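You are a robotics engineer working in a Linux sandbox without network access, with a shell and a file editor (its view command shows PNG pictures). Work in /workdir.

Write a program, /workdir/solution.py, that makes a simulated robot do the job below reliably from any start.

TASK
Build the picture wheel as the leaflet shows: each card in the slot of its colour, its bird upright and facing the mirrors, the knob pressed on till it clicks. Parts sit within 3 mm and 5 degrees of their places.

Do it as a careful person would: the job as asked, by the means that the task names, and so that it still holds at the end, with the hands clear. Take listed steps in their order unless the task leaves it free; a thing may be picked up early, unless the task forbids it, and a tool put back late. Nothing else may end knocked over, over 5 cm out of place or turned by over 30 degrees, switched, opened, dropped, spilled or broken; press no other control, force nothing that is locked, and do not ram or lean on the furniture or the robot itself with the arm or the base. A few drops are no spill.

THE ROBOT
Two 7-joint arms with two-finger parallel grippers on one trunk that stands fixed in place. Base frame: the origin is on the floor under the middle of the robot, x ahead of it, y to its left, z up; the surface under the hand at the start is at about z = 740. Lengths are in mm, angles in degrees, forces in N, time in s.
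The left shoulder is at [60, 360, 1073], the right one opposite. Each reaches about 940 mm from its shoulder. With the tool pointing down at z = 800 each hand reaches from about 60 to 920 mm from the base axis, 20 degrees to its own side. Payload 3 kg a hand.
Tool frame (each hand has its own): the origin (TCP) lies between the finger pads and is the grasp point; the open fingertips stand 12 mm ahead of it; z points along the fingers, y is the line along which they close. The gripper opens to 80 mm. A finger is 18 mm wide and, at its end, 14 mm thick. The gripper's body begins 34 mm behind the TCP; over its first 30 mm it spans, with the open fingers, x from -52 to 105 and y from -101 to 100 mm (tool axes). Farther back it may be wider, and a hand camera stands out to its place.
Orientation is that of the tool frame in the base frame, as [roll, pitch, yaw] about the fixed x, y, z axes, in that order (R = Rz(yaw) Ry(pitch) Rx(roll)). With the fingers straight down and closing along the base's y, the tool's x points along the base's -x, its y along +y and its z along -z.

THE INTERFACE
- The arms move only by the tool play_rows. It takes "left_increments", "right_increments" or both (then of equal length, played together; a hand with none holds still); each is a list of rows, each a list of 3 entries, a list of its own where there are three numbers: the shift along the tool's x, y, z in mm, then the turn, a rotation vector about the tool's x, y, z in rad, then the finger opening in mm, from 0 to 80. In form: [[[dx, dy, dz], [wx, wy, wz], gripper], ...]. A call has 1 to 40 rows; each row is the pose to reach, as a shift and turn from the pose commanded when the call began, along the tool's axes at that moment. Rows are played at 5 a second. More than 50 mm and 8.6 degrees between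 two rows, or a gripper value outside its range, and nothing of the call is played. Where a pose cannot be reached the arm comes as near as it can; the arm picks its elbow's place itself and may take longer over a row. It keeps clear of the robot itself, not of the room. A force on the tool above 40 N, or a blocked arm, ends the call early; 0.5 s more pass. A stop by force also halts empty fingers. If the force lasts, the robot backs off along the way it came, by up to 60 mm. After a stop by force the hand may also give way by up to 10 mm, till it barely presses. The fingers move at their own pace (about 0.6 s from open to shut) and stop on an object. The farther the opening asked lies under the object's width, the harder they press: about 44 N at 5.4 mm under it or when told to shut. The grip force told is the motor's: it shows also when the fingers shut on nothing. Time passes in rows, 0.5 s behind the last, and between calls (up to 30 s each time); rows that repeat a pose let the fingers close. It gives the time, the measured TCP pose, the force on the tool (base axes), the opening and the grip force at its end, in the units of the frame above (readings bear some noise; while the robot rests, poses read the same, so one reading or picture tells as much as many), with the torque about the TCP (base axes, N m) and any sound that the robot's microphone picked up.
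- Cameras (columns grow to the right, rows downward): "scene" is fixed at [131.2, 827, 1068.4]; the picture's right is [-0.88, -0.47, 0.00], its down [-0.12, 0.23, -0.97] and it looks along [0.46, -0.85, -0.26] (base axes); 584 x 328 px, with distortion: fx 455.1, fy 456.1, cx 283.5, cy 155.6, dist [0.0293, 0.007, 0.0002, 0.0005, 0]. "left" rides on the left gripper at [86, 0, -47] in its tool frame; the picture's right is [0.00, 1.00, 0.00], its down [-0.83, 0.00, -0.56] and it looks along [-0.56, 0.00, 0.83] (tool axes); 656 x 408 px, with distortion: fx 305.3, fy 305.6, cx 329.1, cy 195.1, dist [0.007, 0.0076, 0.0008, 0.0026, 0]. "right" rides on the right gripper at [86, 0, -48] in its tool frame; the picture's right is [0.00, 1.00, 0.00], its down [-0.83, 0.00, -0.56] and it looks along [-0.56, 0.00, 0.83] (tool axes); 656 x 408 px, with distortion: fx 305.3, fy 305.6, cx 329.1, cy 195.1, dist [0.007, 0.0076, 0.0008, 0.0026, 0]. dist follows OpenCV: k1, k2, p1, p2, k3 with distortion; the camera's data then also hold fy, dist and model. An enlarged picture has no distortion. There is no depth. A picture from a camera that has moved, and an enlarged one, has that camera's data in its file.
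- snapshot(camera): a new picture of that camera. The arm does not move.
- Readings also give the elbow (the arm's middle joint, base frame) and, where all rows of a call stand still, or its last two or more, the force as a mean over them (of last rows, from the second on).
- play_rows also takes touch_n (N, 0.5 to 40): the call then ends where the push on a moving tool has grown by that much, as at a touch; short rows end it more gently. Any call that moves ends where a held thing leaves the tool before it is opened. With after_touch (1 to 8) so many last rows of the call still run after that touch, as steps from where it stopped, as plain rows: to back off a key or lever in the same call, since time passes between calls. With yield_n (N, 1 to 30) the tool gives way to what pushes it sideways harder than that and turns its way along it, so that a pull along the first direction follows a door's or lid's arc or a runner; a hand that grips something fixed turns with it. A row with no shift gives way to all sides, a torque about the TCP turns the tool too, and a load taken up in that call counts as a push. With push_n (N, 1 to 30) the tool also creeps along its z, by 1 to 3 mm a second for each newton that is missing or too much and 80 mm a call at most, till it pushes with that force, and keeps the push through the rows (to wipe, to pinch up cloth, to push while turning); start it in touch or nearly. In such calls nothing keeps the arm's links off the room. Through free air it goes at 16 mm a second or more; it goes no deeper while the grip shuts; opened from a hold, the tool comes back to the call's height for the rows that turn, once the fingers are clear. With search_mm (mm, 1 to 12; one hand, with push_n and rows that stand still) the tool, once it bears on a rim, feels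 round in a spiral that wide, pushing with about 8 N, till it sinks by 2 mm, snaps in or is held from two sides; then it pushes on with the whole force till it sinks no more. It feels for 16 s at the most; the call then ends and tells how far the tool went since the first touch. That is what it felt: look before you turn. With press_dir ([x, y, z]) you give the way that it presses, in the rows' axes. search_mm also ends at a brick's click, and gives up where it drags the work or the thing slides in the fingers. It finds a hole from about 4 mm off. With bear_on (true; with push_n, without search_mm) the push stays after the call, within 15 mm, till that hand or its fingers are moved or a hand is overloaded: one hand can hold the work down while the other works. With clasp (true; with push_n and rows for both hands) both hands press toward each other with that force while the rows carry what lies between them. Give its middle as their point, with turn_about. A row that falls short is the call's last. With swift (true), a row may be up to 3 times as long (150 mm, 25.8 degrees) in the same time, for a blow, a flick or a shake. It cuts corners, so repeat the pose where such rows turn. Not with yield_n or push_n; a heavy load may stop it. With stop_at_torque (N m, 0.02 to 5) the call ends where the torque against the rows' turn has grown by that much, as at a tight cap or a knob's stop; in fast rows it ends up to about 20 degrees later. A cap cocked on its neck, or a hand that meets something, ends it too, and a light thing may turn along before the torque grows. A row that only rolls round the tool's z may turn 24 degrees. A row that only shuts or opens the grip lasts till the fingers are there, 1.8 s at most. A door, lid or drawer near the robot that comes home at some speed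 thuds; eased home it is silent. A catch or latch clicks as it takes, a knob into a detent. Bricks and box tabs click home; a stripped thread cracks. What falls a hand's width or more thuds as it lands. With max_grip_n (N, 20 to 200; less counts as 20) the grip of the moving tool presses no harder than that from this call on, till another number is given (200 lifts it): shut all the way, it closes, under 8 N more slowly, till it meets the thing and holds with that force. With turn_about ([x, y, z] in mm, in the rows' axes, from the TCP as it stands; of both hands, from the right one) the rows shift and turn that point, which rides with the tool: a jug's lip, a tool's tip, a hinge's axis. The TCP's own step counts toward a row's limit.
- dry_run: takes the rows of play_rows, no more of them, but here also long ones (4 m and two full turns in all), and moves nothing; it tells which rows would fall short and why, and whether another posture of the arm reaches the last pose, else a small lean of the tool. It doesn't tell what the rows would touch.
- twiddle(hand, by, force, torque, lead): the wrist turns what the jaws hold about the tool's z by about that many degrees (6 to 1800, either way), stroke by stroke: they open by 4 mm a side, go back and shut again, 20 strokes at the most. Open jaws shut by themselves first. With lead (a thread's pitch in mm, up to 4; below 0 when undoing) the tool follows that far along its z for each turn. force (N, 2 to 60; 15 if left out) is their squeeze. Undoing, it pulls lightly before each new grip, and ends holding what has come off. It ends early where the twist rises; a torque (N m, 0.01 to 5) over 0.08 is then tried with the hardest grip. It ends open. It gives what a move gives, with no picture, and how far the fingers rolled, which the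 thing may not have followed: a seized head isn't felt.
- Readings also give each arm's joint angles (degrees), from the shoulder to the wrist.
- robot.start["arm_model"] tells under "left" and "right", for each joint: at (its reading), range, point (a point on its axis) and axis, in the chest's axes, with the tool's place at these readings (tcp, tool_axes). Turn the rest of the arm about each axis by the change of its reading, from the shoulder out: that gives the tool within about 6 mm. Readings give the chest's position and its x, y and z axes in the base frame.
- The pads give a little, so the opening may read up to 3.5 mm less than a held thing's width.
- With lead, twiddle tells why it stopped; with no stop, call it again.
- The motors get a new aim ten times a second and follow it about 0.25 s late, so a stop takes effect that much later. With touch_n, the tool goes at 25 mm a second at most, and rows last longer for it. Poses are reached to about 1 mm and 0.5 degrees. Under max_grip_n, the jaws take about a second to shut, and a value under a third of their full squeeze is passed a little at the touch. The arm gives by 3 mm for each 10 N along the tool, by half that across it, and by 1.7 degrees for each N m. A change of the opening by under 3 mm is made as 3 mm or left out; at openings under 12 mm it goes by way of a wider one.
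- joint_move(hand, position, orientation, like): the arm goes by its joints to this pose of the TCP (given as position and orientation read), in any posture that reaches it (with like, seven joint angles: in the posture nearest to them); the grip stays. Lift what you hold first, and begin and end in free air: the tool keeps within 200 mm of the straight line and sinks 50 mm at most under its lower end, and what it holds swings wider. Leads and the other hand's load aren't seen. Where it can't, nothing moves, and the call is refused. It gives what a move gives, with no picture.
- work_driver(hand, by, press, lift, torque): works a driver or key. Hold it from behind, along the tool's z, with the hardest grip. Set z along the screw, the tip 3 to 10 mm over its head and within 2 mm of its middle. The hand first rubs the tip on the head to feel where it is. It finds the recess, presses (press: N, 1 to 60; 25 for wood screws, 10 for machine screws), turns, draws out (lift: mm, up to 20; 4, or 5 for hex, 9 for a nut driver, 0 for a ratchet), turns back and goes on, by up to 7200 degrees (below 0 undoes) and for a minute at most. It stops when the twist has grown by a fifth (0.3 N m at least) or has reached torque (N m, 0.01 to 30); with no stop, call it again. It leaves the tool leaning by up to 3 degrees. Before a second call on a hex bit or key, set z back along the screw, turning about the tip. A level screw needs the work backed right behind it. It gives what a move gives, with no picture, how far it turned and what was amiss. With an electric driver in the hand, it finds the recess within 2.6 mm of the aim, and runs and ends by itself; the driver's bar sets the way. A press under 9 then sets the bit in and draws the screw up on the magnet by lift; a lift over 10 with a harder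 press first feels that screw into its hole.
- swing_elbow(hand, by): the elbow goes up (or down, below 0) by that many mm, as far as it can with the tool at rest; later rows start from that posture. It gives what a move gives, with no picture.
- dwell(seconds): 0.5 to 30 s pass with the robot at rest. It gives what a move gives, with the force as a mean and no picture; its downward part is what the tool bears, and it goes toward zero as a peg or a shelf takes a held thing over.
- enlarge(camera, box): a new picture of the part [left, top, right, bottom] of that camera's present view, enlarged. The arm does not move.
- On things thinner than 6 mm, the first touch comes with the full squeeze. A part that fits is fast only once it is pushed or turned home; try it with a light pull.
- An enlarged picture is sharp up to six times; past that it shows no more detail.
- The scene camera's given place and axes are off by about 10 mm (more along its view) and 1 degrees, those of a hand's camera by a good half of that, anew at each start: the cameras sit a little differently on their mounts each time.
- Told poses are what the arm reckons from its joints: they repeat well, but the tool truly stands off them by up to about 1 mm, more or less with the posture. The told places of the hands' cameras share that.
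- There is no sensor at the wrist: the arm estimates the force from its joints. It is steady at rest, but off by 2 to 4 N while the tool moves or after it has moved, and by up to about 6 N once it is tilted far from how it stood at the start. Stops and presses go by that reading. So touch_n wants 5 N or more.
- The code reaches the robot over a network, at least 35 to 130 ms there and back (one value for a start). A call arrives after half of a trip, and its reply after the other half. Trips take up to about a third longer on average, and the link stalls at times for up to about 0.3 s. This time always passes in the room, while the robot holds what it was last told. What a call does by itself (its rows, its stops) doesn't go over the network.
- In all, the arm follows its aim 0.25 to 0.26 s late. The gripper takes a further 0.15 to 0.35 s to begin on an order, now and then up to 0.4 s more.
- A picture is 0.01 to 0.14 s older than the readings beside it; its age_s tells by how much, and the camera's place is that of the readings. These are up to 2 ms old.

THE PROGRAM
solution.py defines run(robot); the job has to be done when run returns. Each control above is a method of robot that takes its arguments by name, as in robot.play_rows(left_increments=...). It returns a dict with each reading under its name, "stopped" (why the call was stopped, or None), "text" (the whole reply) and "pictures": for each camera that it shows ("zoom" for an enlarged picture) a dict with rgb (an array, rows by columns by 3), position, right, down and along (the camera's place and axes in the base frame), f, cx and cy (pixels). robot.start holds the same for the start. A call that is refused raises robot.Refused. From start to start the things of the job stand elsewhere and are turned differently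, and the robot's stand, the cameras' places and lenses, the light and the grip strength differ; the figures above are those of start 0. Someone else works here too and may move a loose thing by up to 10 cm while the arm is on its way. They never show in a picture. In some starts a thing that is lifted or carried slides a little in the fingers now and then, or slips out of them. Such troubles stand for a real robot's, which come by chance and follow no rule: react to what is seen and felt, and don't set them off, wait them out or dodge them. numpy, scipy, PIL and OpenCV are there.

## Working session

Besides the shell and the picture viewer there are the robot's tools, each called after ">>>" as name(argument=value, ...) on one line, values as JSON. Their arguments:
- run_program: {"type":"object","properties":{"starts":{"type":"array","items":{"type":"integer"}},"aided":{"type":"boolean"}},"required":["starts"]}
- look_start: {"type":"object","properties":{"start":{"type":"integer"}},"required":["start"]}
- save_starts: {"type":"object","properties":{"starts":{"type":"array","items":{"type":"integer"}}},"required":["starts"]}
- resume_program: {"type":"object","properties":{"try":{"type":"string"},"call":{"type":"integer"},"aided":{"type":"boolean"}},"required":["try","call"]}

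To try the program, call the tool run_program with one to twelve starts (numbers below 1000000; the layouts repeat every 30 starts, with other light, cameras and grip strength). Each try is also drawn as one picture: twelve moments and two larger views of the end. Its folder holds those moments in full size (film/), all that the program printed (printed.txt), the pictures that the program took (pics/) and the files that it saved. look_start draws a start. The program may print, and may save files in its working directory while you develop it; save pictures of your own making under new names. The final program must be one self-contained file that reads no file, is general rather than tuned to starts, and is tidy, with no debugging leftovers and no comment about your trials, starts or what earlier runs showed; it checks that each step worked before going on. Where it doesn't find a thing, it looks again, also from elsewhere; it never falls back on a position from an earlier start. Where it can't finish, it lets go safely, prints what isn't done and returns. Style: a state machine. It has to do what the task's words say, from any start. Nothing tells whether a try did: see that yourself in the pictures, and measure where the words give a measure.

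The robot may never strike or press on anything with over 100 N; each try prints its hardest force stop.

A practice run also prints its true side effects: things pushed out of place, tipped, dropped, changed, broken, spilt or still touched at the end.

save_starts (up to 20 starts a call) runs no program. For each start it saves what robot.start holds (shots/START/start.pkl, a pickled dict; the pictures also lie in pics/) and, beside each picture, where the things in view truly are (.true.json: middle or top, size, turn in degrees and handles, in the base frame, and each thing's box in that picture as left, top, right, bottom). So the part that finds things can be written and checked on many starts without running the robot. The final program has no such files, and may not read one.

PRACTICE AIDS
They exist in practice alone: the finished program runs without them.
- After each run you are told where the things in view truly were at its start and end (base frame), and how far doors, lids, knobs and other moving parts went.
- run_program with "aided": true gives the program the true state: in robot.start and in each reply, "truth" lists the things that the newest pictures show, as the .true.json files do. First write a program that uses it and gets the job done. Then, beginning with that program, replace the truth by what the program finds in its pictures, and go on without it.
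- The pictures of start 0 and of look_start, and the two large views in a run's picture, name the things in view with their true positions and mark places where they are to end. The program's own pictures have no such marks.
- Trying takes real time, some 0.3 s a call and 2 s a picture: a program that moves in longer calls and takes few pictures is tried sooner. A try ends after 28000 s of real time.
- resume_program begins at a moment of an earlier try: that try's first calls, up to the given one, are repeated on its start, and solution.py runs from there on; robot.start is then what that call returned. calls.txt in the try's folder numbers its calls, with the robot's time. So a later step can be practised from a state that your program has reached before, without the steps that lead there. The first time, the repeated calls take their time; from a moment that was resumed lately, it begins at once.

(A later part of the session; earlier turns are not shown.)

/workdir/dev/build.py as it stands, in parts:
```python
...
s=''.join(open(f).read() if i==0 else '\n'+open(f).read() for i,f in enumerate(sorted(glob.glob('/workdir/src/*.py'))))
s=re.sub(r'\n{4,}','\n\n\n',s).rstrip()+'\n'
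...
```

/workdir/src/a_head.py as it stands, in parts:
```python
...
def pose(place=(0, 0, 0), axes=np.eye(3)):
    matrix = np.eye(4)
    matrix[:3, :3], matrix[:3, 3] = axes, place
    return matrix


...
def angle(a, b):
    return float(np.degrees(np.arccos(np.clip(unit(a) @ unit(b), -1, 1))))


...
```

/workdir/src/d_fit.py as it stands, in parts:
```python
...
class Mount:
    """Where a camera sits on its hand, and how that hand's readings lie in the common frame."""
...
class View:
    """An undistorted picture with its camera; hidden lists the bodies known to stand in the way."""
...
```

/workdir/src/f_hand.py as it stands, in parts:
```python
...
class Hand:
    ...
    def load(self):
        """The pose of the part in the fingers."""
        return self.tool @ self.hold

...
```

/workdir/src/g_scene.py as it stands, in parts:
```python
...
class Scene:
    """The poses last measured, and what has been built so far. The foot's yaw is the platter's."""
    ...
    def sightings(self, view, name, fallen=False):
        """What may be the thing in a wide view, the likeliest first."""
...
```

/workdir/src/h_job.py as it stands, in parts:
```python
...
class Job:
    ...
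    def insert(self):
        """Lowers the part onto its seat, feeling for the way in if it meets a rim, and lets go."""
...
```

>>> run_program(starts=[234,235,236,237,238,239,240,241,242,243,244,245])

```text
start 234: the program ran to its end; ended at 622 s after 396 calls; force stops 0; side effects: none; picture: runs/057_start234/film.png
truly, at the start (base frame, mm): walnut wheel foot middle [507.0, -45.0, 799.0], turned 88.0 degrees; brass bearing middle [447.0, 294.0, 753.0], turned -96.0 degrees; slotted platter middle [581.0, 280.0, 762.0], turned -51.0 degrees; mirror drum middle [642.0, -184.0, 779.0], turned -15.0 degrees; red bird card middle [495.0, -239.0, 774.0], turned -88.0 degrees; orange bird card middle [427.0, -296.0, 774.0], turned -88.0 degrees; yellow bird card middle [499.0, -347.0, 774.0], turned -88.0 degrees; green bird card middle [423.0, -188.0, 774.0], turned -88.0 degrees; teal bird card middle [429.0, -350.0, 774.0], turned -88.0 degrees; blue bird card middle [497.0, -293.0, 774.0], turned -88.0 degrees; purple bird card middle [425.0, -242.0, 774.0], turned -88.0 degrees; pink bird card middle [493.0, -185.0, 774.0], turned -88.0 degrees; ball knob middle [552.0, -352.0, 759.0], turned -3.0 degrees; picture wheel leaflet middle [862.0, 29.0, 873.0], turned -85.0 degrees; bird card board middle [521.0, -265.0, 748.0], turned -88.0 degrees; platter board middle [547.0, 284.0, 750.0], turned -96.0 degrees
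truly, at the end (base frame, mm): walnut wheel foot middle [507.0, -44.0, 799.0], turned 88.0 degrees; slotted platter middle [507.0, -44.0, 794.0], turned -157.0 degrees; mirror drum middle [507.0, -44.0, 817.0], turned 112.0 degrees; red bird card middle [535.0, -108.0, 812.0], turned -156.0 degrees; orange bird card middle [481.0, -110.0, 812.0], turned 159.0 degrees; yellow bird card middle [443.0, -73.0, 812.0], turned 113.0 degrees; green bird card middle [442.0, -19.0, 812.0], turned 68.0 degrees; teal bird card middle [479.0, 20.0, 812.0], turned 24.0 degrees; blue bird card middle [533.0, 21.0, 812.0], turned -21.0 degrees; purple bird card middle [571.0, -17.0, 812.0], turned -66.0 degrees; pink bird card middle [572.0, -70.0, 812.0], turned -111.0 degrees; ball knob middle [507.0, -44.0, 861.0], turned -55.0 degrees; bird card board middle [521.0, -265.0, 748.0], turned -88.0 degrees; platter board middle [547.0, 284.0, 750.0], turned -96.0 degrees
The picture wheel is built.

start 235: the program ran to its end; ended at 735 s after 448 calls; force stops 0; side effects: none; picture: runs/057_start235/film.png
truly, at the start (base frame, mm): walnut wheel foot middle [411.0, 96.0, 799.0], turned -163.0 degrees; brass bearing middle [388.0, 305.0, 753.0], turned -82.0 degrees; slotted platter middle [522.0, 324.0, 762.0], turned -37.0 degrees; mirror drum middle [595.0, -189.0, 779.0], turned -98.0 degrees; red bird card middle [470.0, -187.0, 774.0], turned -98.0 degrees; orange bird card middle [393.0, -231.0, 774.0], turned -98.0 degrees; yellow bird card middle [455.0, -294.0, 774.0], turned -98.0 degrees; green bird card middle [408.0, -124.0, 774.0], turned -98.0 degrees; teal bird card middle [386.0, -285.0, 774.0], turned -98.0 degrees; blue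 bird card middle [463.0, -241.0, 774.0], turned -98.0 degrees; purple bird card middle [401.0, -178.0, 774.0], turned -98.0 degrees; pink bird card middle [477.0, -134.0, 774.0], turned -98.0 degrees; ball knob middle [491.0, -318.0, 759.0], turned 33.0 degrees; picture wheel leaflet middle [809.0, 27.0, 873.0], turned -103.0 degrees; bird card board middle [491.0, -218.0, 748.0], turned -98.0 degrees; platter board middle [487.0, 319.0, 750.0], turned -82.0 degrees
truly, at the end (base frame, mm): walnut wheel foot middle [411.0, 97.0, 799.0], turned -163.0 degrees; slotted platter middle [411.0, 97.0, 794.0], turned -154.0 degrees; mirror drum middle [411.0, 96.0, 817.0], turned 25.0 degrees; red bird card middle [443.0, 34.0, 812.0], turned -153.0 degrees; orange bird card middle [389.0, 30.0, 812.0], turned 162.0 degrees; yellow bird card middle [349.0, 65.0, 812.0], turned 116.0 degrees; green bird card middle [345.0, 119.0, 812.0], turned 71.0 degrees; teal bird card middle [380.0, 159.0, 812.0], turned 27.0 degrees; blue bird card middle [434.0, 163.0, 812.0], turned -18.0 degrees; purple bird card middle [474.0, 128.0, 812.0], turned -64.0 degrees; pink bird card middle [478.0, 75.0, 812.0], turned -109.0 degrees; ball knob middle [411.0, 97.0, 861.0], turned 12.0 degrees; platter board middle [487.0, 319.0, 750.0], turned -82.0 degrees; bird card board middle [489.0, -217.0, 748.0], turned -98.0 degrees
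The picture wheel is built.

start 236: the program ran to its end; ended at 680 s after 438 calls; force stops 0; side effects: none; picture: runs/057_start236/film.png
truly, at the start (base frame, mm): walnut wheel foot middle [572.0, 44.0, 799.0], turned 82.0 degrees; brass bearing middle [420.0, 341.0, 753.0], turned -98.0 degrees; slotted platter middle [554.0, 322.0, 762.0], turned -53.0 degrees; mirror drum middle [590.0, -185.0, 779.0], turned -135.0 degrees; red bird card middle [520.0, -192.0, 774.0], turned -90.0 degrees; orange bird card middle [450.0, -246.0, 774.0], turned -90.0 degrees; yellow bird card middle [520.0, -300.0, 774.0], turned -90.0 degrees; green bird card middle [450.0, -138.0, 774.0], turned -90.0 degrees; teal bird card middle [450.0, -300.0, 774.0], turned -90.0 degrees; blue bird card middle [520.0, -246.0, 774.0], turned -90.0 degrees; purple bird card middle [450.0, -192.0, 774.0], turned -90.0 degrees; pink bird card middle [520.0, -138.0, 774.0], turned -90.0 degrees; ball knob middle [395.0, -342.0, 751.0], turned -120.0 degrees; bird card board middle [545.0, -219.0, 748.0], turned -90.0 degrees
truly, at the end (base frame, mm): walnut wheel foot middle [572.0, 44.0, 799.0], turned 82.0 degrees; brass bearing middle [572.0, 44.0, 775.0], turned -52.0 degrees; slotted platter middle [572.0, 43.0, 794.0], turned -156.0 degrees; mirror drum middle [571.0, 44.0, 817.0], turned 23.0 degrees; red bird card middle [600.0, -20.0, 812.0], turned -156.0 degrees; orange bird card middle [547.0, -22.0, 812.0], turned 159.0 degrees; yellow bird card middle [508.0, 15.0, 812.0], turned 114.0 degrees; green bird card middle [506.0, 68.0, 812.0], turned 69.0 degrees; teal bird card middle [543.0, 108.0, 812.0], turned 24.0 degrees; blue bird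 card middle [597.0, 109.0, 812.0], turned -21.0 degrees; purple bird card middle [636.0, 72.0, 812.0], turned -66.0 degrees; pink bird card middle [637.0, 18.0, 812.0], turned -111.0 degrees; ball knob middle [572.0, 44.0, 861.0], turned -84.0 degrees; platter board middle [519.0, 327.0, 750.0], turned -98.0 degrees; bird card board middle [543.0, -219.0, 748.0], turned -90.0 degrees
The picture wheel is built.

start 237: the program ran to its end; ended at 712 s after 433 calls; force stops 0; side effects: none; picture: runs/057_start237/film.png
truly, at the start (base frame, mm): walnut wheel foot middle [440.0, 74.0, 799.0], turned -63.0 degrees; brass bearing middle [476.0, 368.0, 753.0], turned 91.0 degrees; slotted platter middle [598.0, 367.0, 762.0], turned 84.0 degrees; mirror drum middle [582.0, -127.0, 779.0], turned 155.0 degrees; red bird card middle [430.0, -188.0, 774.0], turned -91.0 degrees; orange bird card middle [359.0, -241.0, 774.0], turned -91.0 degrees; yellow bird card middle [428.0, -296.0, 774.0], turned -91.0 degrees; green bird card middle [360.0, -133.0, 774.0], turned -91.0 degrees; teal bird card middle [358.0, -295.0, 774.0], turned -91.0 degrees; blue bird card middle [429.0, -242.0, 774.0], turned -91.0 degrees; purple bird card middle [360.0, -187.0, 774.0], turned -91.0 degrees; pink bird card middle [430.0, -134.0, 774.0], turned -91.0 degrees; ball knob middle [361.0, -361.0, 751.0], turned -117.0 degrees; bird card board middle [454.0, -215.0, 748.0], turned -91.0 degrees
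truly, at the end (base frame, mm): walnut wheel foot middle [441.0, 74.0, 799.0], turned -63.0 degrees; brass bearing middle [440.0, 75.0, 775.0], turned 134.0 degrees; slotted platter middle [440.0, 74.0, 794.0], turned -154.0 degrees; mirror drum middle [440.0, 74.0, 817.0], turned -20.0 degrees; red bird card middle [471.0, 11.0, 812.0], turned -154.0 degrees; orange bird card middle [418.0, 8.0, 812.0], turned 161.0 degrees; yellow bird card middle [377.0, 43.0, 812.0], turned 115.0 degrees; green bird card middle [375.0, 97.0, 812.0], turned 71.0 degrees; teal bird card middle [411.0, 137.0, 812.0], turned 26.0 degrees; blue bird card middle [464.0, 140.0, 812.0], turned -19.0 degrees; purple bird card middle [504.0, 104.0, 812.0], turned -64.0 degrees; pink bird card middle [506.0, 51.0, 812.0], turned -110.0 degrees; ball knob middle [441.0, 74.0, 861.0], turned 62.0 degrees; platter board middle [473.0, 351.0, 750.0], turned -91.0 degrees; bird card board middle [452.0, -215.0, 748.0], turned -91.0 degrees
The picture wheel is built.

start 238: the program ran to its end; ended at 736 s after 451 calls; force stops 0; side effects: none; picture: runs/057_start238/film.png
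truly, at the start (base frame, mm): walnut wheel foot middle [437.0, 39.0, 799.0], turned 23.0 degrees; brass bearing middle [397.0, 344.0, 753.0], turned -87.0 degrees; slotted platter middle [532.0, 351.0, 762.0], turned -42.0 degrees; mirror drum middle [554.0, -113.0, 779.0], turned -86.0 degrees; red bird card middle [465.0, -178.0, 774.0], turned -91.0 degrees; orange bird card middle [394.0, -231.0, 774.0], turned -91.0 degrees; yellow bird card middle [464.0, -286.0, 774.0], turned -91.0 degrees; green bird card middle [396.0, -123.0, 774.0], turned -91.0 degrees; teal bird card middle [394.0, -285.0, 774.0], turned -91.0 degrees; blue bird card middle [464.0, -232.0, 774.0], turned -91.0 degrees; purple bird card middle [395.0, -177.0, 774.0], turned -91.0 degrees; pink bird card middle [466.0, -124.0, 774.0], turned -91.0 degrees; ball knob middle [589.0, -329.0, 751.0], turned 163.0 degrees; bird card board middle [490.0, -205.0, 748.0], turned -91.0 degrees; platter board middle [497.0, 349.0, 750.0], turned -87.0 degrees
truly, at the end (base frame, mm): walnut wheel foot middle [437.0, 39.0, 799.0], turned 23.0 degrees; brass bearing middle [437.0, 39.0, 775.0], turned -48.0 degrees; slotted platter middle [437.0, 39.0, 794.0], turned -155.0 degrees; mirror drum middle [437.0, 39.0, 817.0], turned 23.0 degrees; red bird card middle [467.0, -24.0, 812.0], turned -155.0 degrees; orange bird card middle [413.0, -27.0, 812.0], turned 160.0 degrees; yellow bird card middle [374.0, 10.0, 812.0], turned 114.0 degrees; green bird card middle [371.0, 63.0, 812.0], turned 70.0 degrees; teal bird card middle [407.0, 103.0, 812.0], turned 25.0 degrees; blue bird card middle [462.0, 105.0, 812.0], turned -20.0 degrees; purple bird card middle [501.0, 68.0, 812.0], turned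 -65.0 degrees; pink bird card middle [503.0, 15.0, 812.0], turned -111.0 degrees; ball knob middle [437.0, 39.0, 861.0], turned 51.0 degrees; platter board middle [497.0, 349.0, 750.0], turned -87.0 degrees; bird card board middle [490.0, -205.0, 748.0], turned -91.0 degrees
The picture wheel is built.

start 239: the program ran to its end; ended at 738 s after 455 calls; force stops 0; side effects: none; picture: runs/057_start239/film.png
truly, at the start (base frame, mm): walnut wheel foot middle [517.0, 66.0, 799.0], turned 9.0 degrees; brass bearing middle [363.0, 305.0, 753.0], turned -152.0 degrees; slotted platter middle [525.0, 317.0, 762.0], turned -39.0 degrees; mirror drum middle [497.0, -97.0, 777.0], turned 106.0 degrees; red bird card middle [426.0, -189.0, 774.0], turned -94.0 degrees; orange bird card middle [353.0, -239.0, 774.0], turned -94.0 degrees; yellow bird card middle [420.0, -297.0, 774.0], turned -94.0 degrees; green bird card middle [360.0, -131.0, 774.0], turned -94.0 degrees; teal bird card middle [350.0, -292.0, 774.0], turned -94.0 degrees; blue bird card middle [423.0, -243.0, 774.0], turned -94.0 degrees; purple bird card middle [357.0, -185.0, 774.0], turned -94.0 degrees; pink bird card middle [430.0, -135.0, 774.0], turned -94.0 degrees; ball knob middle [623.0, -202.0, 751.0], turned -93.0 degrees; bird card board middle [450.0, -218.0, 748.0], turned -94.0 degrees; platter board middle [490.0, 314.0, 750.0], turned -84.0 degrees
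truly, at the end (base frame, mm): walnut wheel foot middle [605.0, 111.0, 799.0], turned 8.0 degrees; brass bearing middle [605.0, 111.0, 775.0], turned -14.0 degrees; slotted platter middle [605.0, 111.0, 794.0], turned -155.0 degrees; mirror drum middle [605.0, 111.0, 817.0], turned -111.0 degrees; red bird card middle [635.0, 48.0, 812.0], turned -155.0 degrees; orange bird card middle [581.0, 45.0, 812.0], turned 160.0 degrees; yellow bird card middle [542.0, 81.0, 812.0], turned 115.0 degrees; green bird card middle [540.0, 135.0, 812.0], turned 70.0 degrees; teal bird card middle [575.0, 174.0, 812.0], turned 25.0 degrees; blue bird card middle [629.0, 177.0, 812.0], turned -20.0 degrees; purple bird card middle [669.0, 141.0, 812.0], turned -65.0 degrees; pink bird card middle [671.0, 87.0, 812.0], turned -110.0 degrees; ball knob middle [605.0, 111.0, 861.0], turned -177.0 degrees; platter board middle [490.0, 314.0, 750.0], turned -84.0 degrees; bird card board middle [449.0, -217.0, 748.0], turned -94.0 degrees
bearing: the wheel is not where it was
The picture wheel is built.

start 240: the program ran to its end; ended at 673 s after 431 calls; force stops 0; side effects: none; picture: runs/057_start240/film.png
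truly, at the start (base frame, mm): walnut wheel foot middle [531.0, 58.0, 799.0], turned 46.0 degrees; brass bearing middle [464.0, 347.0, 753.0], turned -64.0 degrees; slotted platter middle [625.0, 348.0, 762.0], turned -46.0 degrees; mirror drum middle [623.0, -138.0, 779.0], turned -11.0 degrees; red bird card middle [551.0, -157.0, 774.0], turned -84.0 degrees; orange bird card middle [486.0, -218.0, 774.0], turned -84.0 degrees; yellow bird card middle [561.0, -265.0, 774.0], turned -84.0 degrees; green bird card middle [476.0, -110.0, 774.0], turned -84.0 degrees; teal bird card middle [492.0, -272.0, 774.0], turned -84.0 degrees; blue bird card middle [556.0, -211.0, 774.0], turned -84.0 degrees; purple bird card middle [481.0, -164.0, 774.0], turned -84.0 degrees; pink bird card middle [545.0, -103.0, 774.0], turned -84.0 degrees; ball knob middle [389.0, -161.0, 751.0], turned 48.0 degrees; bird card board middle [578.0, -181.0, 748.0], turned -84.0 degrees; picture wheel leaflet middle [920.0, 41.0, 873.0], turned -91.0 degrees; platter board middle [590.0, 348.0, 750.0], turned -91.0 degrees
truly, at the end (base frame, mm): walnut wheel foot middle [532.0, 58.0, 799.0], turned 46.0 degrees; slotted platter middle [532.0, 58.0, 794.0], turned -155.0 degrees; mirror drum middle [531.0, 58.0, 817.0], turned 114.0 degrees; red bird card middle [561.0, -6.0, 812.0], turned -155.0 degrees; orange bird card middle [508.0, -8.0, 812.0], turned 160.0 degrees; yellow bird card middle [468.0, 28.0, 812.0], turned 115.0 degrees; green bird card middle [466.0, 81.0, 812.0], turned 70.0 degrees; teal bird card middle [502.0, 121.0, 812.0], turned 25.0 degrees; blue bird card middle [555.0, 124.0, 812.0], turned -20.0 degrees; purple bird card middle [595.0, 87.0, 812.0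], turned -65.0 degrees; pink bird card middle [597.0, 34.0, 812.0], turned -110.0 degrees; ball knob middle [532.0, 58.0, 861.0], turned -6.0 degrees; platter board middle [590.0, 348.0, 750.0], turned -91.0 degrees; bird card board middle [577.0, -182.0, 748.0], turned -84.0 degrees
The picture wheel is built.

start 241: the program ran to its end; ended at 592 s after 380 calls; force stops 0; side effects: none; picture: runs/057_start241/film.png
truly, at the start (base frame, mm): walnut wheel foot middle [632.0, 30.0, 799.0], turned 137.0 degrees; brass bearing middle [506.0, 380.0, 753.0], turned 83.0 degrees; slotted platter middle [644.0, 288.0, 762.0], turned -55.0 degrees; mirror drum middle [698.0, -277.0, 779.0], turned 170.0 degrees; red bird card middle [578.0, -249.0, 774.0], turned -98.0 degrees; orange bird card middle [501.0, -293.0, 774.0], turned -98.0 degrees; yellow bird card middle [563.0, -356.0, 774.0], turned -98.0 degrees; green bird card middle [516.0, -186.0, 774.0], turned -98.0 degrees; teal bird card middle [493.0, -347.0, 774.0], turned -98.0 degrees; blue bird card middle [570.0, -303.0, 774.0], turned -98.0 degrees; purple bird card middle [508.0, -240.0, 774.0], turned -98.0 degrees; pink bird card middle [585.0, -196.0, 774.0], turned -98.0 degrees; ball knob middle [633.0, -333.0, 759.0], turned -125.0 degrees; bird card board middle [599.0, -280.0, 748.0], turned -98.0 degrees
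truly, at the end (base frame, mm): walnut wheel foot middle [632.0, 30.0, 799.0], turned 137.0 degrees; brass bearing middle [632.0, 30.0, 775.0], turned 170.0 degrees; slotted platter middle [631.0, 29.0, 794.0], turned -155.0 degrees; mirror drum middle [631.0, 29.0, 817.0], turned 24.0 degrees; red bird card middle [661.0, -34.0, 812.0], turned -155.0 degrees; orange bird card middle [608.0, -37.0, 812.0], turned 160.0 degrees; yellow bird card middle [568.0, 0.0, 812.0], turned 115.0 degrees; green bird card middle [565.0, 53.0, 812.0], turned 70.0 degrees; teal bird card middle [601.0, 92.0, 812.0], turned 25.0 degrees; blue bird card middle [655.0, 95.0, 812.0], turned -20.0 degrees; purple bird card middle [694.0, 59.0, 812.0], turned -65.0 degrees; pink bird card middle [697.0, 6.0, 812.0], turned -110.0 degrees; ball knob middle [632.0, 30.0, 861.0], turned -176.0 degrees; platter board middle [610.0, 294.0, 750.0], turned -100.0 degrees; bird card board middle [598.0, -280.0, 748.0], turned -98.0 degrees
The picture wheel is built.

start 242: the program ran to its end; ended at 660 s after 414 calls; force stops 0; side effects: none; picture: runs/057_start242/film.png
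truly, at the start (base frame, mm): walnut wheel foot middle [454.0, 73.0, 799.0], turned 107.0 degrees; brass bearing middle [451.0, 318.0, 753.0], turned -44.0 degrees; slotted platter middle [615.0, 326.0, 762.0], turned -47.0 degrees; mirror drum middle [694.0, -70.0, 775.0], turned -140.0 degrees; red bird card middle [567.0, -186.0, 774.0], turned -91.0 degrees; orange bird card middle [496.0, -239.0, 774.0], turned -91.0 degrees; yellow bird card middle [565.0, -294.0, 774.0], turned -91.0 degrees; green bird card middle [497.0, -131.0, 774.0], turned -91.0 degrees; teal bird card middle [495.0, -293.0, 774.0], turned -91.0 degrees; blue bird card middle [566.0, -240.0, 774.0], turned -91.0 degrees; purple bird card middle [497.0, -185.0, 774.0], turned -91.0 degrees; pink bird card middle [567.0, -132.0, 774.0], turned -91.0 degrees; ball knob middle [717.0, -301.0, 759.0], turned -5.0 degrees; platter board middle [580.0, 327.0, 750.0], turned -92.0 degrees; bird card board middle [591.0, -213.0, 748.0], turned -91.0 degrees; picture wheel leaflet middle [893.0, 18.0, 873.0], turned -86.0 degrees
truly, at the end (base frame, mm): walnut wheel foot middle [454.0, 74.0, 799.0], turned 108.0 degrees; slotted platter middle [453.0, 73.0, 794.0], turned -156.0 degrees; mirror drum middle [453.0, 73.0, 817.0], turned 23.0 degrees; red bird card middle [482.0, 9.0, 812.0], turned -156.0 degrees; orange bird card middle [428.0, 8.0, 812.0], turned 159.0 degrees; yellow bird card middle [389.0, 45.0, 812.0], turned 114.0 degrees; green bird card middle [388.0, 98.0, 812.0], turned 69.0 degrees; teal bird card middle [425.0, 137.0, 812.0], turned 24.0 degrees; blue bird card middle [479.0, 139.0, 812.0], turned -21.0 degrees; purple bird card middle [517.0, 102.0, 812.0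], turned -66.0 degrees; pink bird card middle [519.0, 48.0, 812.0], turned -111.0 degrees; ball knob middle [454.0, 74.0, 861.0], turned -79.0 degrees; platter board middle [580.0, 327.0, 750.0], turned -92.0 degrees; bird card board middle [592.0, -213.0, 748.0], turned -91.0 degrees
The picture wheel is built.

start 243: the program ran to its end; ended at 696 s after 443 calls; force stops 0; side effects: none; picture: runs/057_start243/film.png
truly, at the start (base frame, mm): walnut wheel foot middle [485.0, 90.0, 799.0], turned -63.0 degrees; brass bearing middle [485.0, 319.0, 753.0], turned -91.0 degrees; slotted platter middle [620.0, 316.0, 762.0], turned -46.0 degrees; mirror drum middle [651.0, -201.0, 779.0], turned -151.0 degrees; red bird card middle [562.0, -189.0, 774.0], turned -89.0 degrees; orange bird card middle [493.0, -245.0, 774.0], turned -89.0 degrees; yellow bird card middle [564.0, -297.0, 774.0], turned -89.0 degrees; green bird card middle [491.0, -137.0, 774.0], turned -89.0 degrees; teal bird card middle [494.0, -299.0, 774.0], turned -89.0 degrees; blue bird card middle [563.0, -243.0, 774.0], turned -89.0 degrees; purple bird card middle [492.0, -191.0, 774.0], turned -89.0 degrees; pink bird card middle [561.0, -135.0, 774.0], turned -89.0 degrees; ball knob middle [705.0, -382.0, 751.0], turned -104.0 degrees; platter board middle [585.0, 317.0, 750.0], turned -91.0 degrees; picture wheel leaflet middle [884.0, 89.0, 873.0], turned -99.0 degrees; bird card board middle [587.0, -216.0, 748.0], turned -89.0 degrees
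truly, at the end (base frame, mm): walnut wheel foot middle [485.0, 90.0, 799.0], turned -63.0 degrees; brass bearing middle [484.0, 90.0, 775.0], turned -53.0 degrees; slotted platter middle [484.0, 90.0, 794.0], turned -156.0 degrees; mirror drum middle [484.0, 90.0, 817.0], turned 23.0 degrees; red bird card middle [513.0, 26.0, 812.0], turned -156.0 degrees; orange bird card middle [459.0, 25.0, 812.0], turned 159.0 degrees; yellow bird card middle [420.0, 62.0, 812.0], turned 114.0 degrees; green bird card middle [419.0, 115.0, 812.0], turned 69.0 degrees; teal bird card middle [456.0, 154.0, 812.0], turned 24.0 degrees; blue bird card middle [510.0, 155.0, 812.0], turned -21.0 degrees; purple bird card middle [548.0, 118.0, 812.0], turned -66.0 degrees; pink bird card middle [550.0, 65.0, 812.0], turned -112.0 degrees; ball knob middle [485.0, 90.0, 861.0], turned -142.0 degrees; platter board middle [585.0, 317.0, 750.0], turned -91.0 degrees; bird card board middle [587.0, -216.0, 748.0], turned -89.0 degrees
drum: the drum is not where it was
The picture wheel is built.

start 244: the program ran to its end; ended at 681 s after 428 calls; force stops 0; side effects: none; picture: runs/057_start244/film.png
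truly, at the start (base frame, mm): walnut wheel foot middle [372.0, -9.0, 799.0], turned 78.0 degrees; brass bearing middle [386.0, 336.0, 753.0], turned -100.0 degrees; slotted platter middle [519.0, 312.0, 762.0], turned -55.0 degrees; mirror drum middle [549.0, -187.0, 779.0], turned -42.0 degrees; red bird card middle [455.0, -183.0, 774.0], turned -90.0 degrees; orange bird card middle [385.0, -237.0, 774.0], turned -90.0 degrees; yellow bird card middle [455.0, -291.0, 774.0], turned -90.0 degrees; green bird card middle [385.0, -129.0, 774.0], turned -90.0 degrees; teal bird card middle [385.0, -291.0, 774.0], turned -90.0 degrees; blue bird card middle [455.0, -237.0, 774.0], turned -90.0 degrees; purple bird card middle [385.0, -183.0, 774.0], turned -90.0 degrees; pink bird card middle [455.0, -129.0, 774.0], turned -90.0 degrees; ball knob middle [640.0, -293.0, 751.0], turned -91.0 degrees; bird card board middle [480.0, -210.0, 748.0], turned -90.0 degrees; platter board middle [485.0, 318.0, 750.0], turned -100.0 degrees; picture wheel leaflet middle [830.0, 159.0, 873.0], turned -100.0 degrees
truly, at the end (base frame, mm): walnut wheel foot middle [372.0, -9.0, 799.0], turned 78.0 degrees; slotted platter middle [372.0, -8.0, 794.0], turned -155.0 degrees; mirror drum middle [372.0, -9.0, 817.0], turned 158.0 degrees; red bird card middle [402.0, -72.0, 812.0], turned -154.0 degrees; orange bird card middle [349.0, -74.0, 812.0], turned 161.0 degrees; yellow bird card middle [309.0, -39.0, 812.0], turned 116.0 degrees; green bird card middle [306.0, 15.0, 812.0], turned 70.0 degrees; teal bird card middle [342.0, 55.0, 812.0], turned 25.0 degrees; blue bird card middle [395.0, 58.0, 812.0], turned -20.0 degrees; purple bird card middle [435.0, 22.0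, 812.0], turned -65.0 degrees; pink bird card middle [438.0, -32.0, 812.0], turned -110.0 degrees; ball knob middle [372.0, -9.0, 861.0], turned -6.0 degrees; platter board middle [485.0, 318.0, 750.0], turned -100.0 degrees; bird card board middle [481.0, -210.0, 748.0], turned -90.0 degrees
The picture wheel is built.

start 245: the program ran to its end; ended at 669 s after 415 calls; force stops 0; side effects: none; picture: runs/057_start245/film.png
truly, at the start (base frame, mm): walnut wheel foot middle [518.0, 30.0, 799.0], turned -124.0 degrees; brass bearing middle [419.0, 358.0, 753.0], turned -105.0 degrees; slotted platter middle [549.0, 323.0, 762.0], turned -60.0 degrees; mirror drum middle [551.0, -103.0, 779.0], turned 1.0 degrees; red bird card middle [495.0, -177.0, 774.0], turned -89.0 degrees; orange bird card middle [426.0, -233.0, 774.0], turned -89.0 degrees; yellow bird card middle [497.0, -285.0, 774.0], turned -89.0 degrees; green bird card middle [424.0, -125.0, 774.0], turned -89.0 degrees; teal bird card middle [427.0, -287.0, 774.0], turned -89.0 degrees; blue bird card middle [496.0, -231.0, 774.0], turned -89.0 degrees; purple bird card middle [425.0, -179.0, 774.0], turned -89.0 degrees; pink bird card middle [494.0, -123.0, 774.0], turned -89.0 degrees; ball knob middle [584.0, -326.0, 751.0], turned 90.0 degrees; picture wheel leaflet middle [901.0, 42.0, 873.0], turned -78.0 degrees; bird card board middle [520.0, -204.0, 748.0], turned -89.0 degrees; platter board middle [516.0, 332.0, 750.0], turned -105.0 degrees
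truly, at the end (base frame, mm): walnut wheel foot middle [518.0, 30.0, 799.0], turned -124.0 degrees; slotted platter middle [518.0, 30.0, 794.0], turned -156.0 degrees; mirror drum middle [518.0, 30.0, 817.0], turned 113.0 degrees; red bird card middle [546.0, -34.0, 812.0], turned -156.0 degrees; orange bird card middle [493.0, -35.0, 812.0], turned 159.0 degrees; yellow bird card middle [454.0, 2.0, 812.0], turned 114.0 degrees; green bird card middle [452.0, 55.0, 812.0], turned 69.0 degrees; teal bird card middle [489.0, 94.0, 812.0], turned 24.0 degrees; blue bird card middle [543.0, 96.0, 812.0], turned -21.0 degrees; purple bird card middle [582.0, 59.0, 812.0], turned -66.0 degrees; pink bird card middle [583.0, 5.0, 812.0], turned -111.0 degrees; ball knob middle [518.0, 30.0, 861.0], turned -21.0 degrees; platter board middle [516.0, 332.0, 750.0], turned -105.0 degrees; bird card board middle [520.0, -204.0, 748.0], turned -89.0 degrees
The picture wheel is built.
```

```bash
cd /workdir && cat tmp/last.py; python tmp/last.py $(for s in 234 235 236 237 238 239 240 241 242 243 244 245; do echo 057_start$s; done); ls runs/057_start239 runs/057_start239/film; head -60 runs/057_start239/calls.txt | tail -28 | cut -c1-160
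```

```text
import sys,glob,os,cv2,numpy as np
rows=[]
for run in sys.argv[1:]:
    fs=sorted(glob.glob(f'/workdir/runs/{run}/pics/*_zoom.png'),key=lambda f:int(os.path.basename(f).split('_')[0]))[-4:-1]
    ims=[cv2.resize(cv2.imread(f),(656,408))[:,88:568].copy() for f in fs]
    cv2.putText(ims[0],run[-3:],(5,22),0,.7,(0,255,255),2); rows.append(np.hstack(ims))
cv2.imwrite('/workdir/tmp/a.png',np.vstack(rows))
runs/057_start239:
calls.txt
film
film.png
pics
printed.txt
solution.py

runs/057_start239/film:
00_0s.png
01_25s.png
02_62s.png
03_87s.png
04_130s.png
05_167s.png
06_238s.png
07_301s.png
08_419s.png
09_522s.png
10_683s.png
11_738s.png
33 54.2 s enlarge
34 61.6 s play_rows
35 63.5 s play_rows
36 63.6 s enlarge
37 66.5 s play_rows
38 66.6 s enlarge
39 70.5 s play_rows
40 70.5 s enlarge
41 73.1 s play_rows
42 73.1 s enlarge
43 76.1 s play_rows
44 76.1 s enlarge
45 80.3 s play_rows
46 80.4 s enlarge
47 83.3 s play_rows
48 83.4 s enlarge
49 87.1 s play_rows
50 87.2 s enlarge
51 90.5 s play_rows
52 90.6 s enlarge
53 93.5 s play_rows
54 93.6 s enlarge
55 99.5 s play_rows
56 99.5 s enlarge
57 102.5 s play_rows
58 102.6 s enlarge
59 106.6 s play_rows
60 106.6 s enlarge
```

View /workdir/tmp/a.png

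```text
read_image /workdir/tmp/a.png failed: ret.returncode=1, ret.stderr=b'convert: the picture is 1440x4896 pixels; each side may be at most 4096\n'
```

View /workdir/runs/057_start239/film.png

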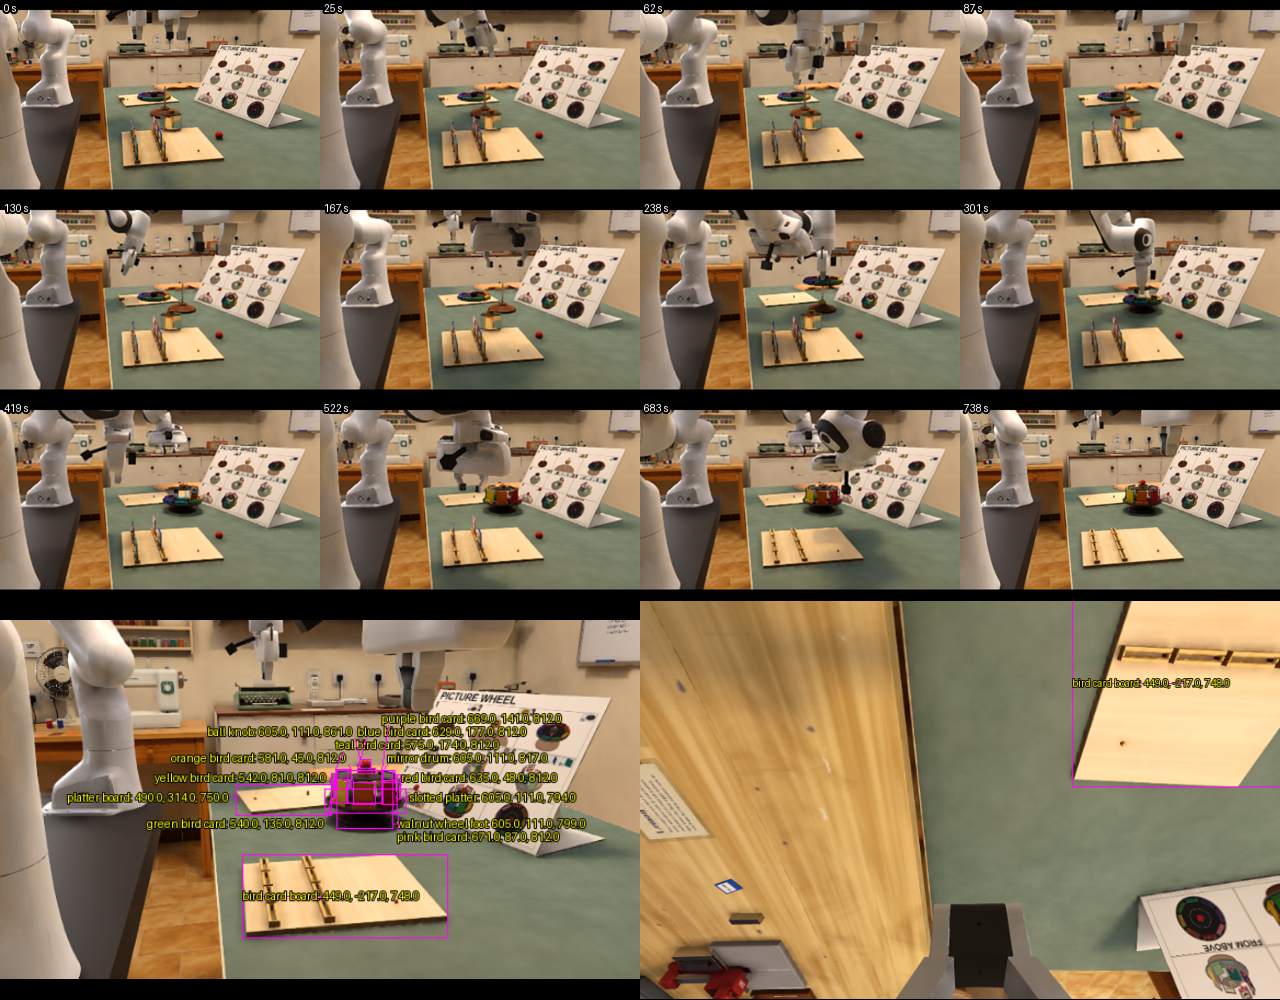

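```bash
cd /workdir && python - <<'E'
import glob,os,cv2,json,numpy as np
run='runs/057_start239'
calls=[l.split() for l in open(run+'/calls.txt') if l.strip()]
en=[c for c in calls if c[-1]=='enlarge']
fs=sorted(glob.glob(run+'/pics/*_zoom.png'),key=lambda f:int(os.path.basename(f).split('_')[0]))
fs=fs[len(fs)-len(en):]; ims=[]
for c,f in zip(en,fs):
    if 80<float(c[1])<150:
        j=json.load(open(f[:-4]+'.json')) if os.path.exists(f[:-4]+'.json') else {}
        print(c[:2],np.round(j.get('position',[0])))
        im=cv2.resize(cv2.imread(f),(290,180)); cv2.putText(im,c[1]+'s',(5,18),0,.6,(0,255,255),2); ims.append(im)
ims=ims[:20]; ims+=[ims[0]*0]*(-len(ims)%5)
cv2.imwrite('tmp/b.png',np.vstack([np.hstack(ims[k:k+5]) for k in range(0,len(ims),5)]))
a=cv2.imread('tmp/a.png'); a=cv2.resize(np.hstack([a[:2448],a[2448:]]),None,fx=.55,fy=.55,interpolation=cv2.INTER_AREA); cv2.imwrite('tmp/a.png',a)
E
```

```text
['46', '80.4'] [398. -88. 977.]
['48', '83.4'] [497.  28. 978.]
['50', '87.2'] [ 478.  250. 1148.]
['52', '90.6'] [512. 495. 942.]
['54', '93.6'] [609. 609. 943.]
['56', '99.5'] [ 374. -116.  978.]
['58', '102.6'] [474.  -2. 976.]
['60', '106.6'] [400. -78. 976.]
['62', '109.7'] [499.  37. 976.]
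['64', '113.5'] [ 358.    8. 1148.]
['66', '116.3'] [393. -99. 964.]
['68', '119.4'] [491.  17. 965.]
['70', '123.2'] [400. -82. 975.]
['72', '126.3'] [498.  34. 975.]
['74', '130.1'] [316. 315. 961.]
['76', '135.1'] [449. 400. 953.]
['78', '138.9'] [367. 324. 993.]
['80', '145.0'] [420. 369. 844.]
```

View /workdir/tmp/b.png

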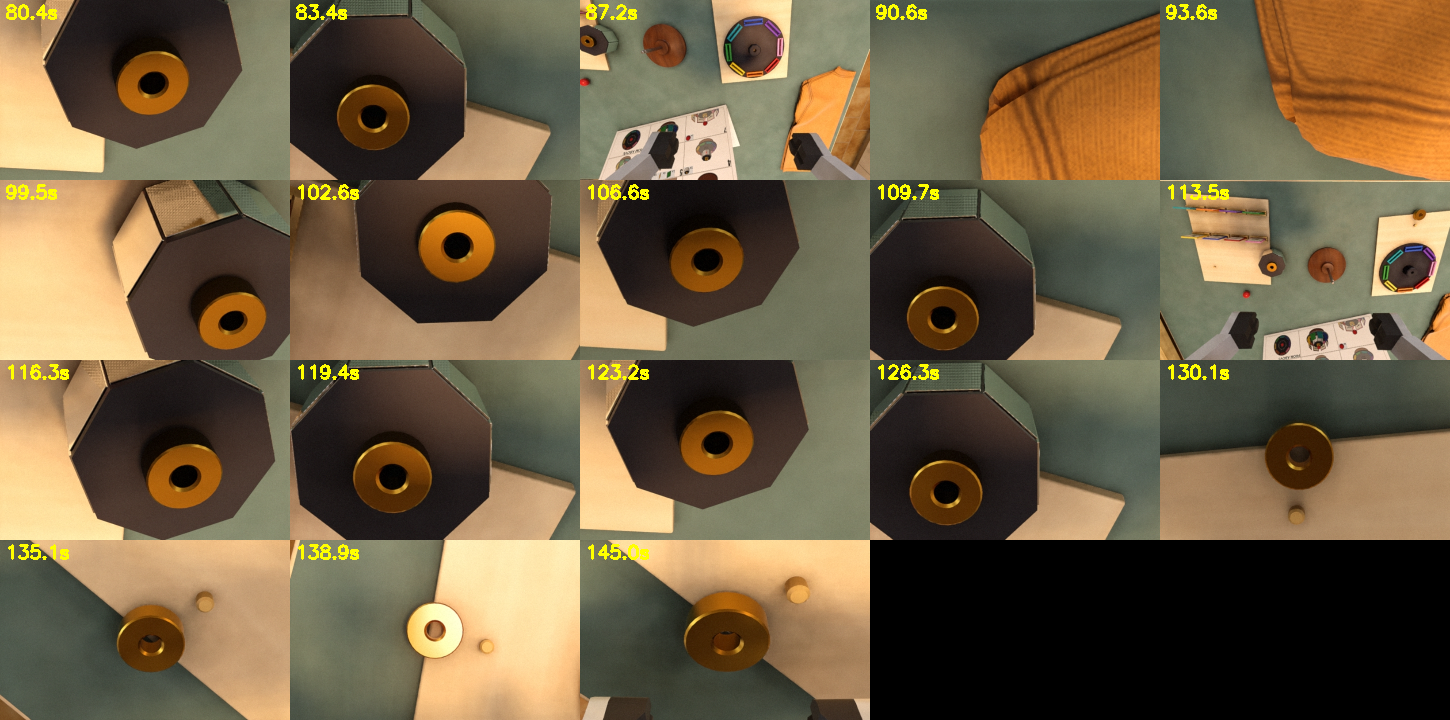

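View /workdir/tmp/a.png

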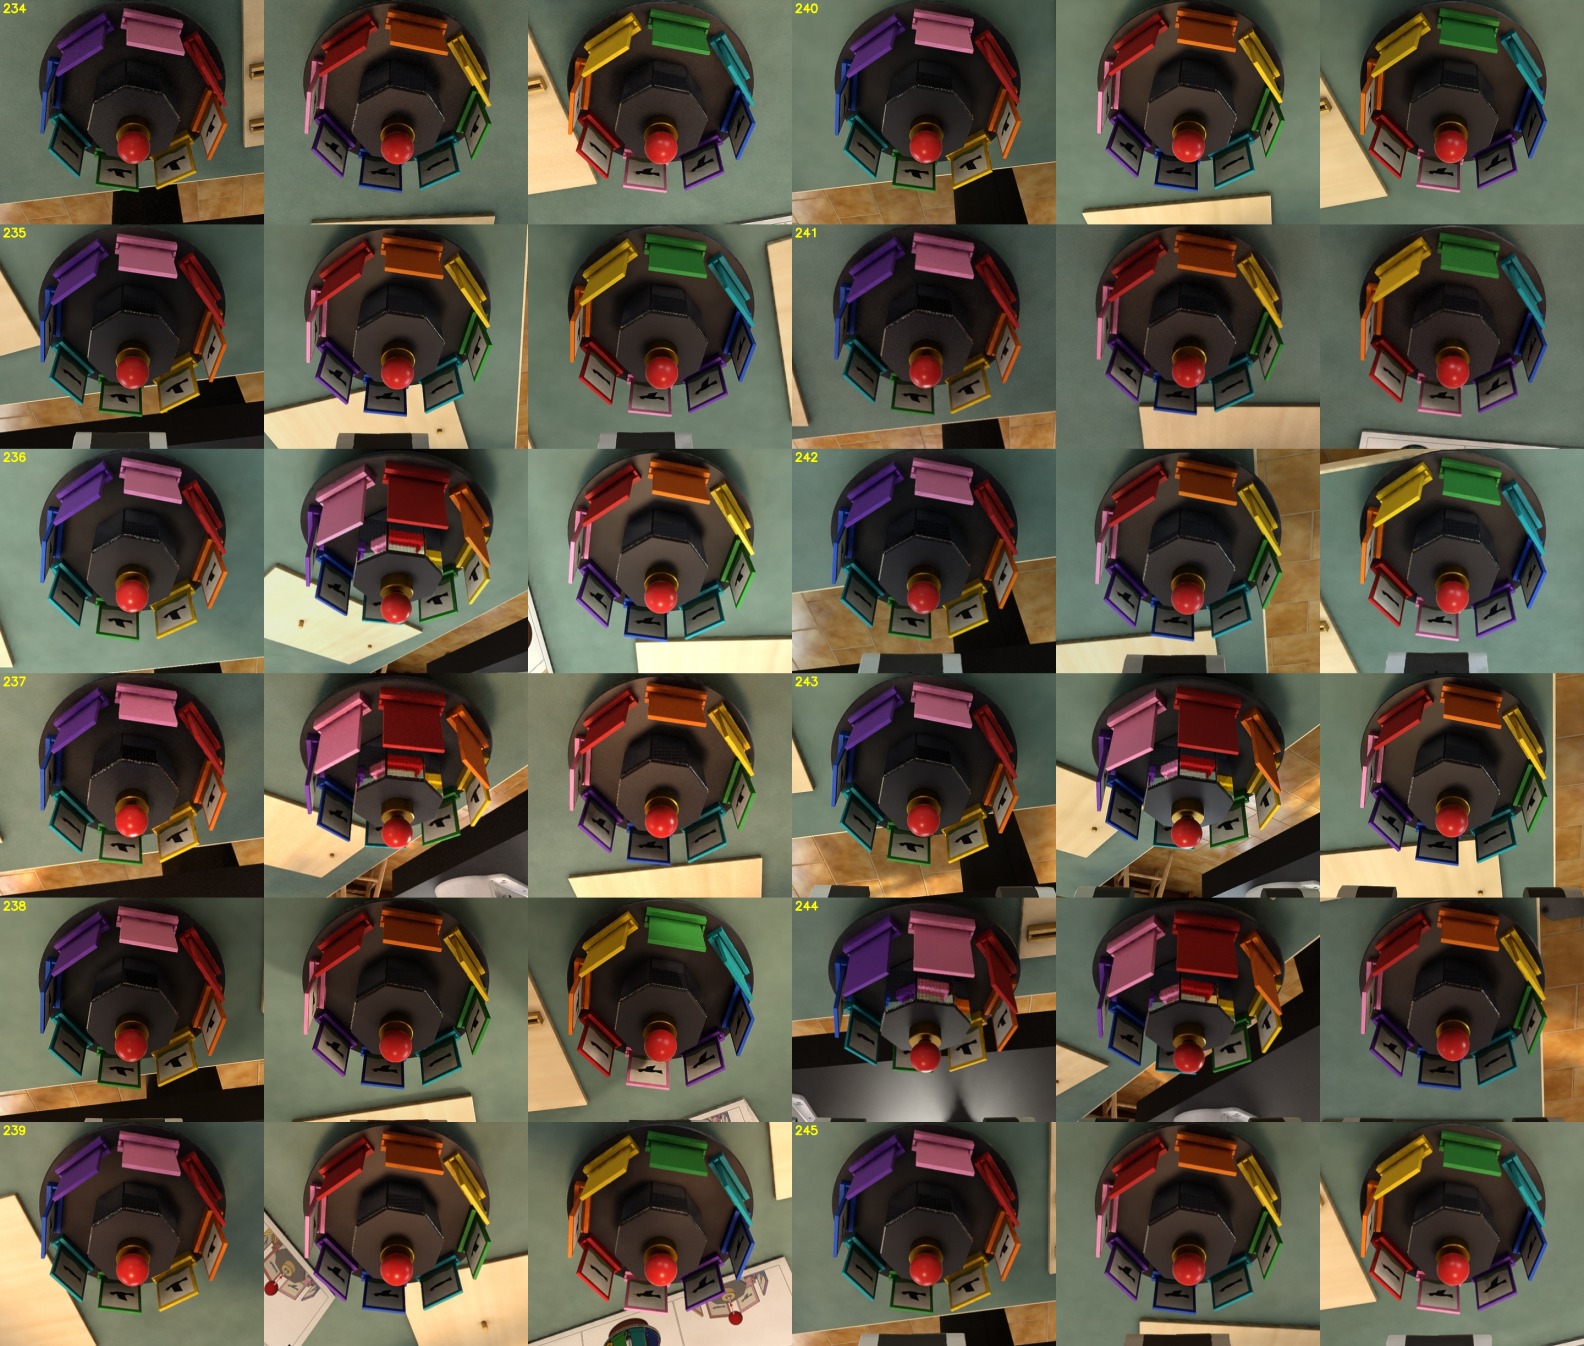

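```bash
cd /workdir && cat > tmp/ov.py <<'E'
import glob,os,cv2,json,sys,numpy as np
sys.path.insert(0,'/workdir/dev'); A=sys.argv[1:]; sys.argv=['x','final']
import build
G={'__name__':'x'}; exec(build.s,G); globals().update({k:v for k,v in G.items() if not k.startswith('__')})
np.set_printoptions(precision=0,suppress=True)
def views(run):
    calls=[l.split() for l in open(run+'/calls.txt') if l.strip()]
    en=[c for c in calls if c[-1]=='enlarge']
    fs=sorted(glob.glob(run+'/pics/*_zoom.png'),key=lambda f:int(os.path.basename(f).split('_')[0])); fs=fs[len(fs)-len(en):]
    return dict((int(c[0]),f) for c,f in zip(en,fs))
def view(f):
    j=json.load(open(f[:-4]+'.json')); j['rgb']=cv2.imread(f)[...,::-1]; tcp=np.array(j['position'])
    return View(j,tcp,Mount(j,tcp))
if __name__=='__main__':
    V=views('runs/'+A[0]); ks=sorted(V)[:2]+[int(a) for a in A[1:]]
    for k in ks:
        v=view(V[k]); s=Scene()
        for name in ('drum','bearing'): print(k,name,[(b.place,round(b.quality,2),int(angle(b.pose[:3,2],Z))) for b in s.sightings(v,name)])
    cv2.imwrite('tmp/a.png',np.hstack([cv2.resize(cv2.imread(V[k]),(656,408)) for k in ks[:2]]))
E
python tmp/ov.py 057_start239 50 64
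```

```text
2 drum [(array([499., -94., 747.]), np.float64(0.97), 10)]
2 bearing [(array([588., 289., 758.]), np.float64(0.93), 82), (array([568., 271., 794.]), np.float64(0.91), 89), (array([ 503., -132.,  753.]), np.float64(0.83), 6), (array([689., 490., 751.]), np.float64(0.39), 37)]
4 drum [(array([822., -15., 744.]), np.float64(0.39), 10)]
4 bearing [(array([500., -81., 782.]), np.float64(0.98), 10), (array([ 424., -290.,  788.]), np.float64(0.93), 96), (array([ 423., -297.,  789.]), np.float64(0.89), 98), (array([825.,  45., 744.]), np.float64(0.72), 87)]
50 drum [(array([497., -86., 750.]), np.float64(0.85), 7)]
50 bearing [(array([561., 271., 826.]), np.float64(0.93), 85), (array([580., 285., 785.]), np.float64(0.84), 88), (array([ 500., -107.,  775.]), np.float64(0.81), 4), (array([735., 547., 759.]), np.float64(0.4), 40)]
64 drum [(array([499., -95., 747.]), np.float64(0.87), 9)]
64 bearing [(array([519., -98., 759.]), np.float64(1.0), 20), (array([367., 316., 751.]), np.float64(0.98), 2), (array([845.,  18., 746.]), np.float64(0.92), 96), (array([580., 280., 753.]), np.float64(0.86), 87)]
```

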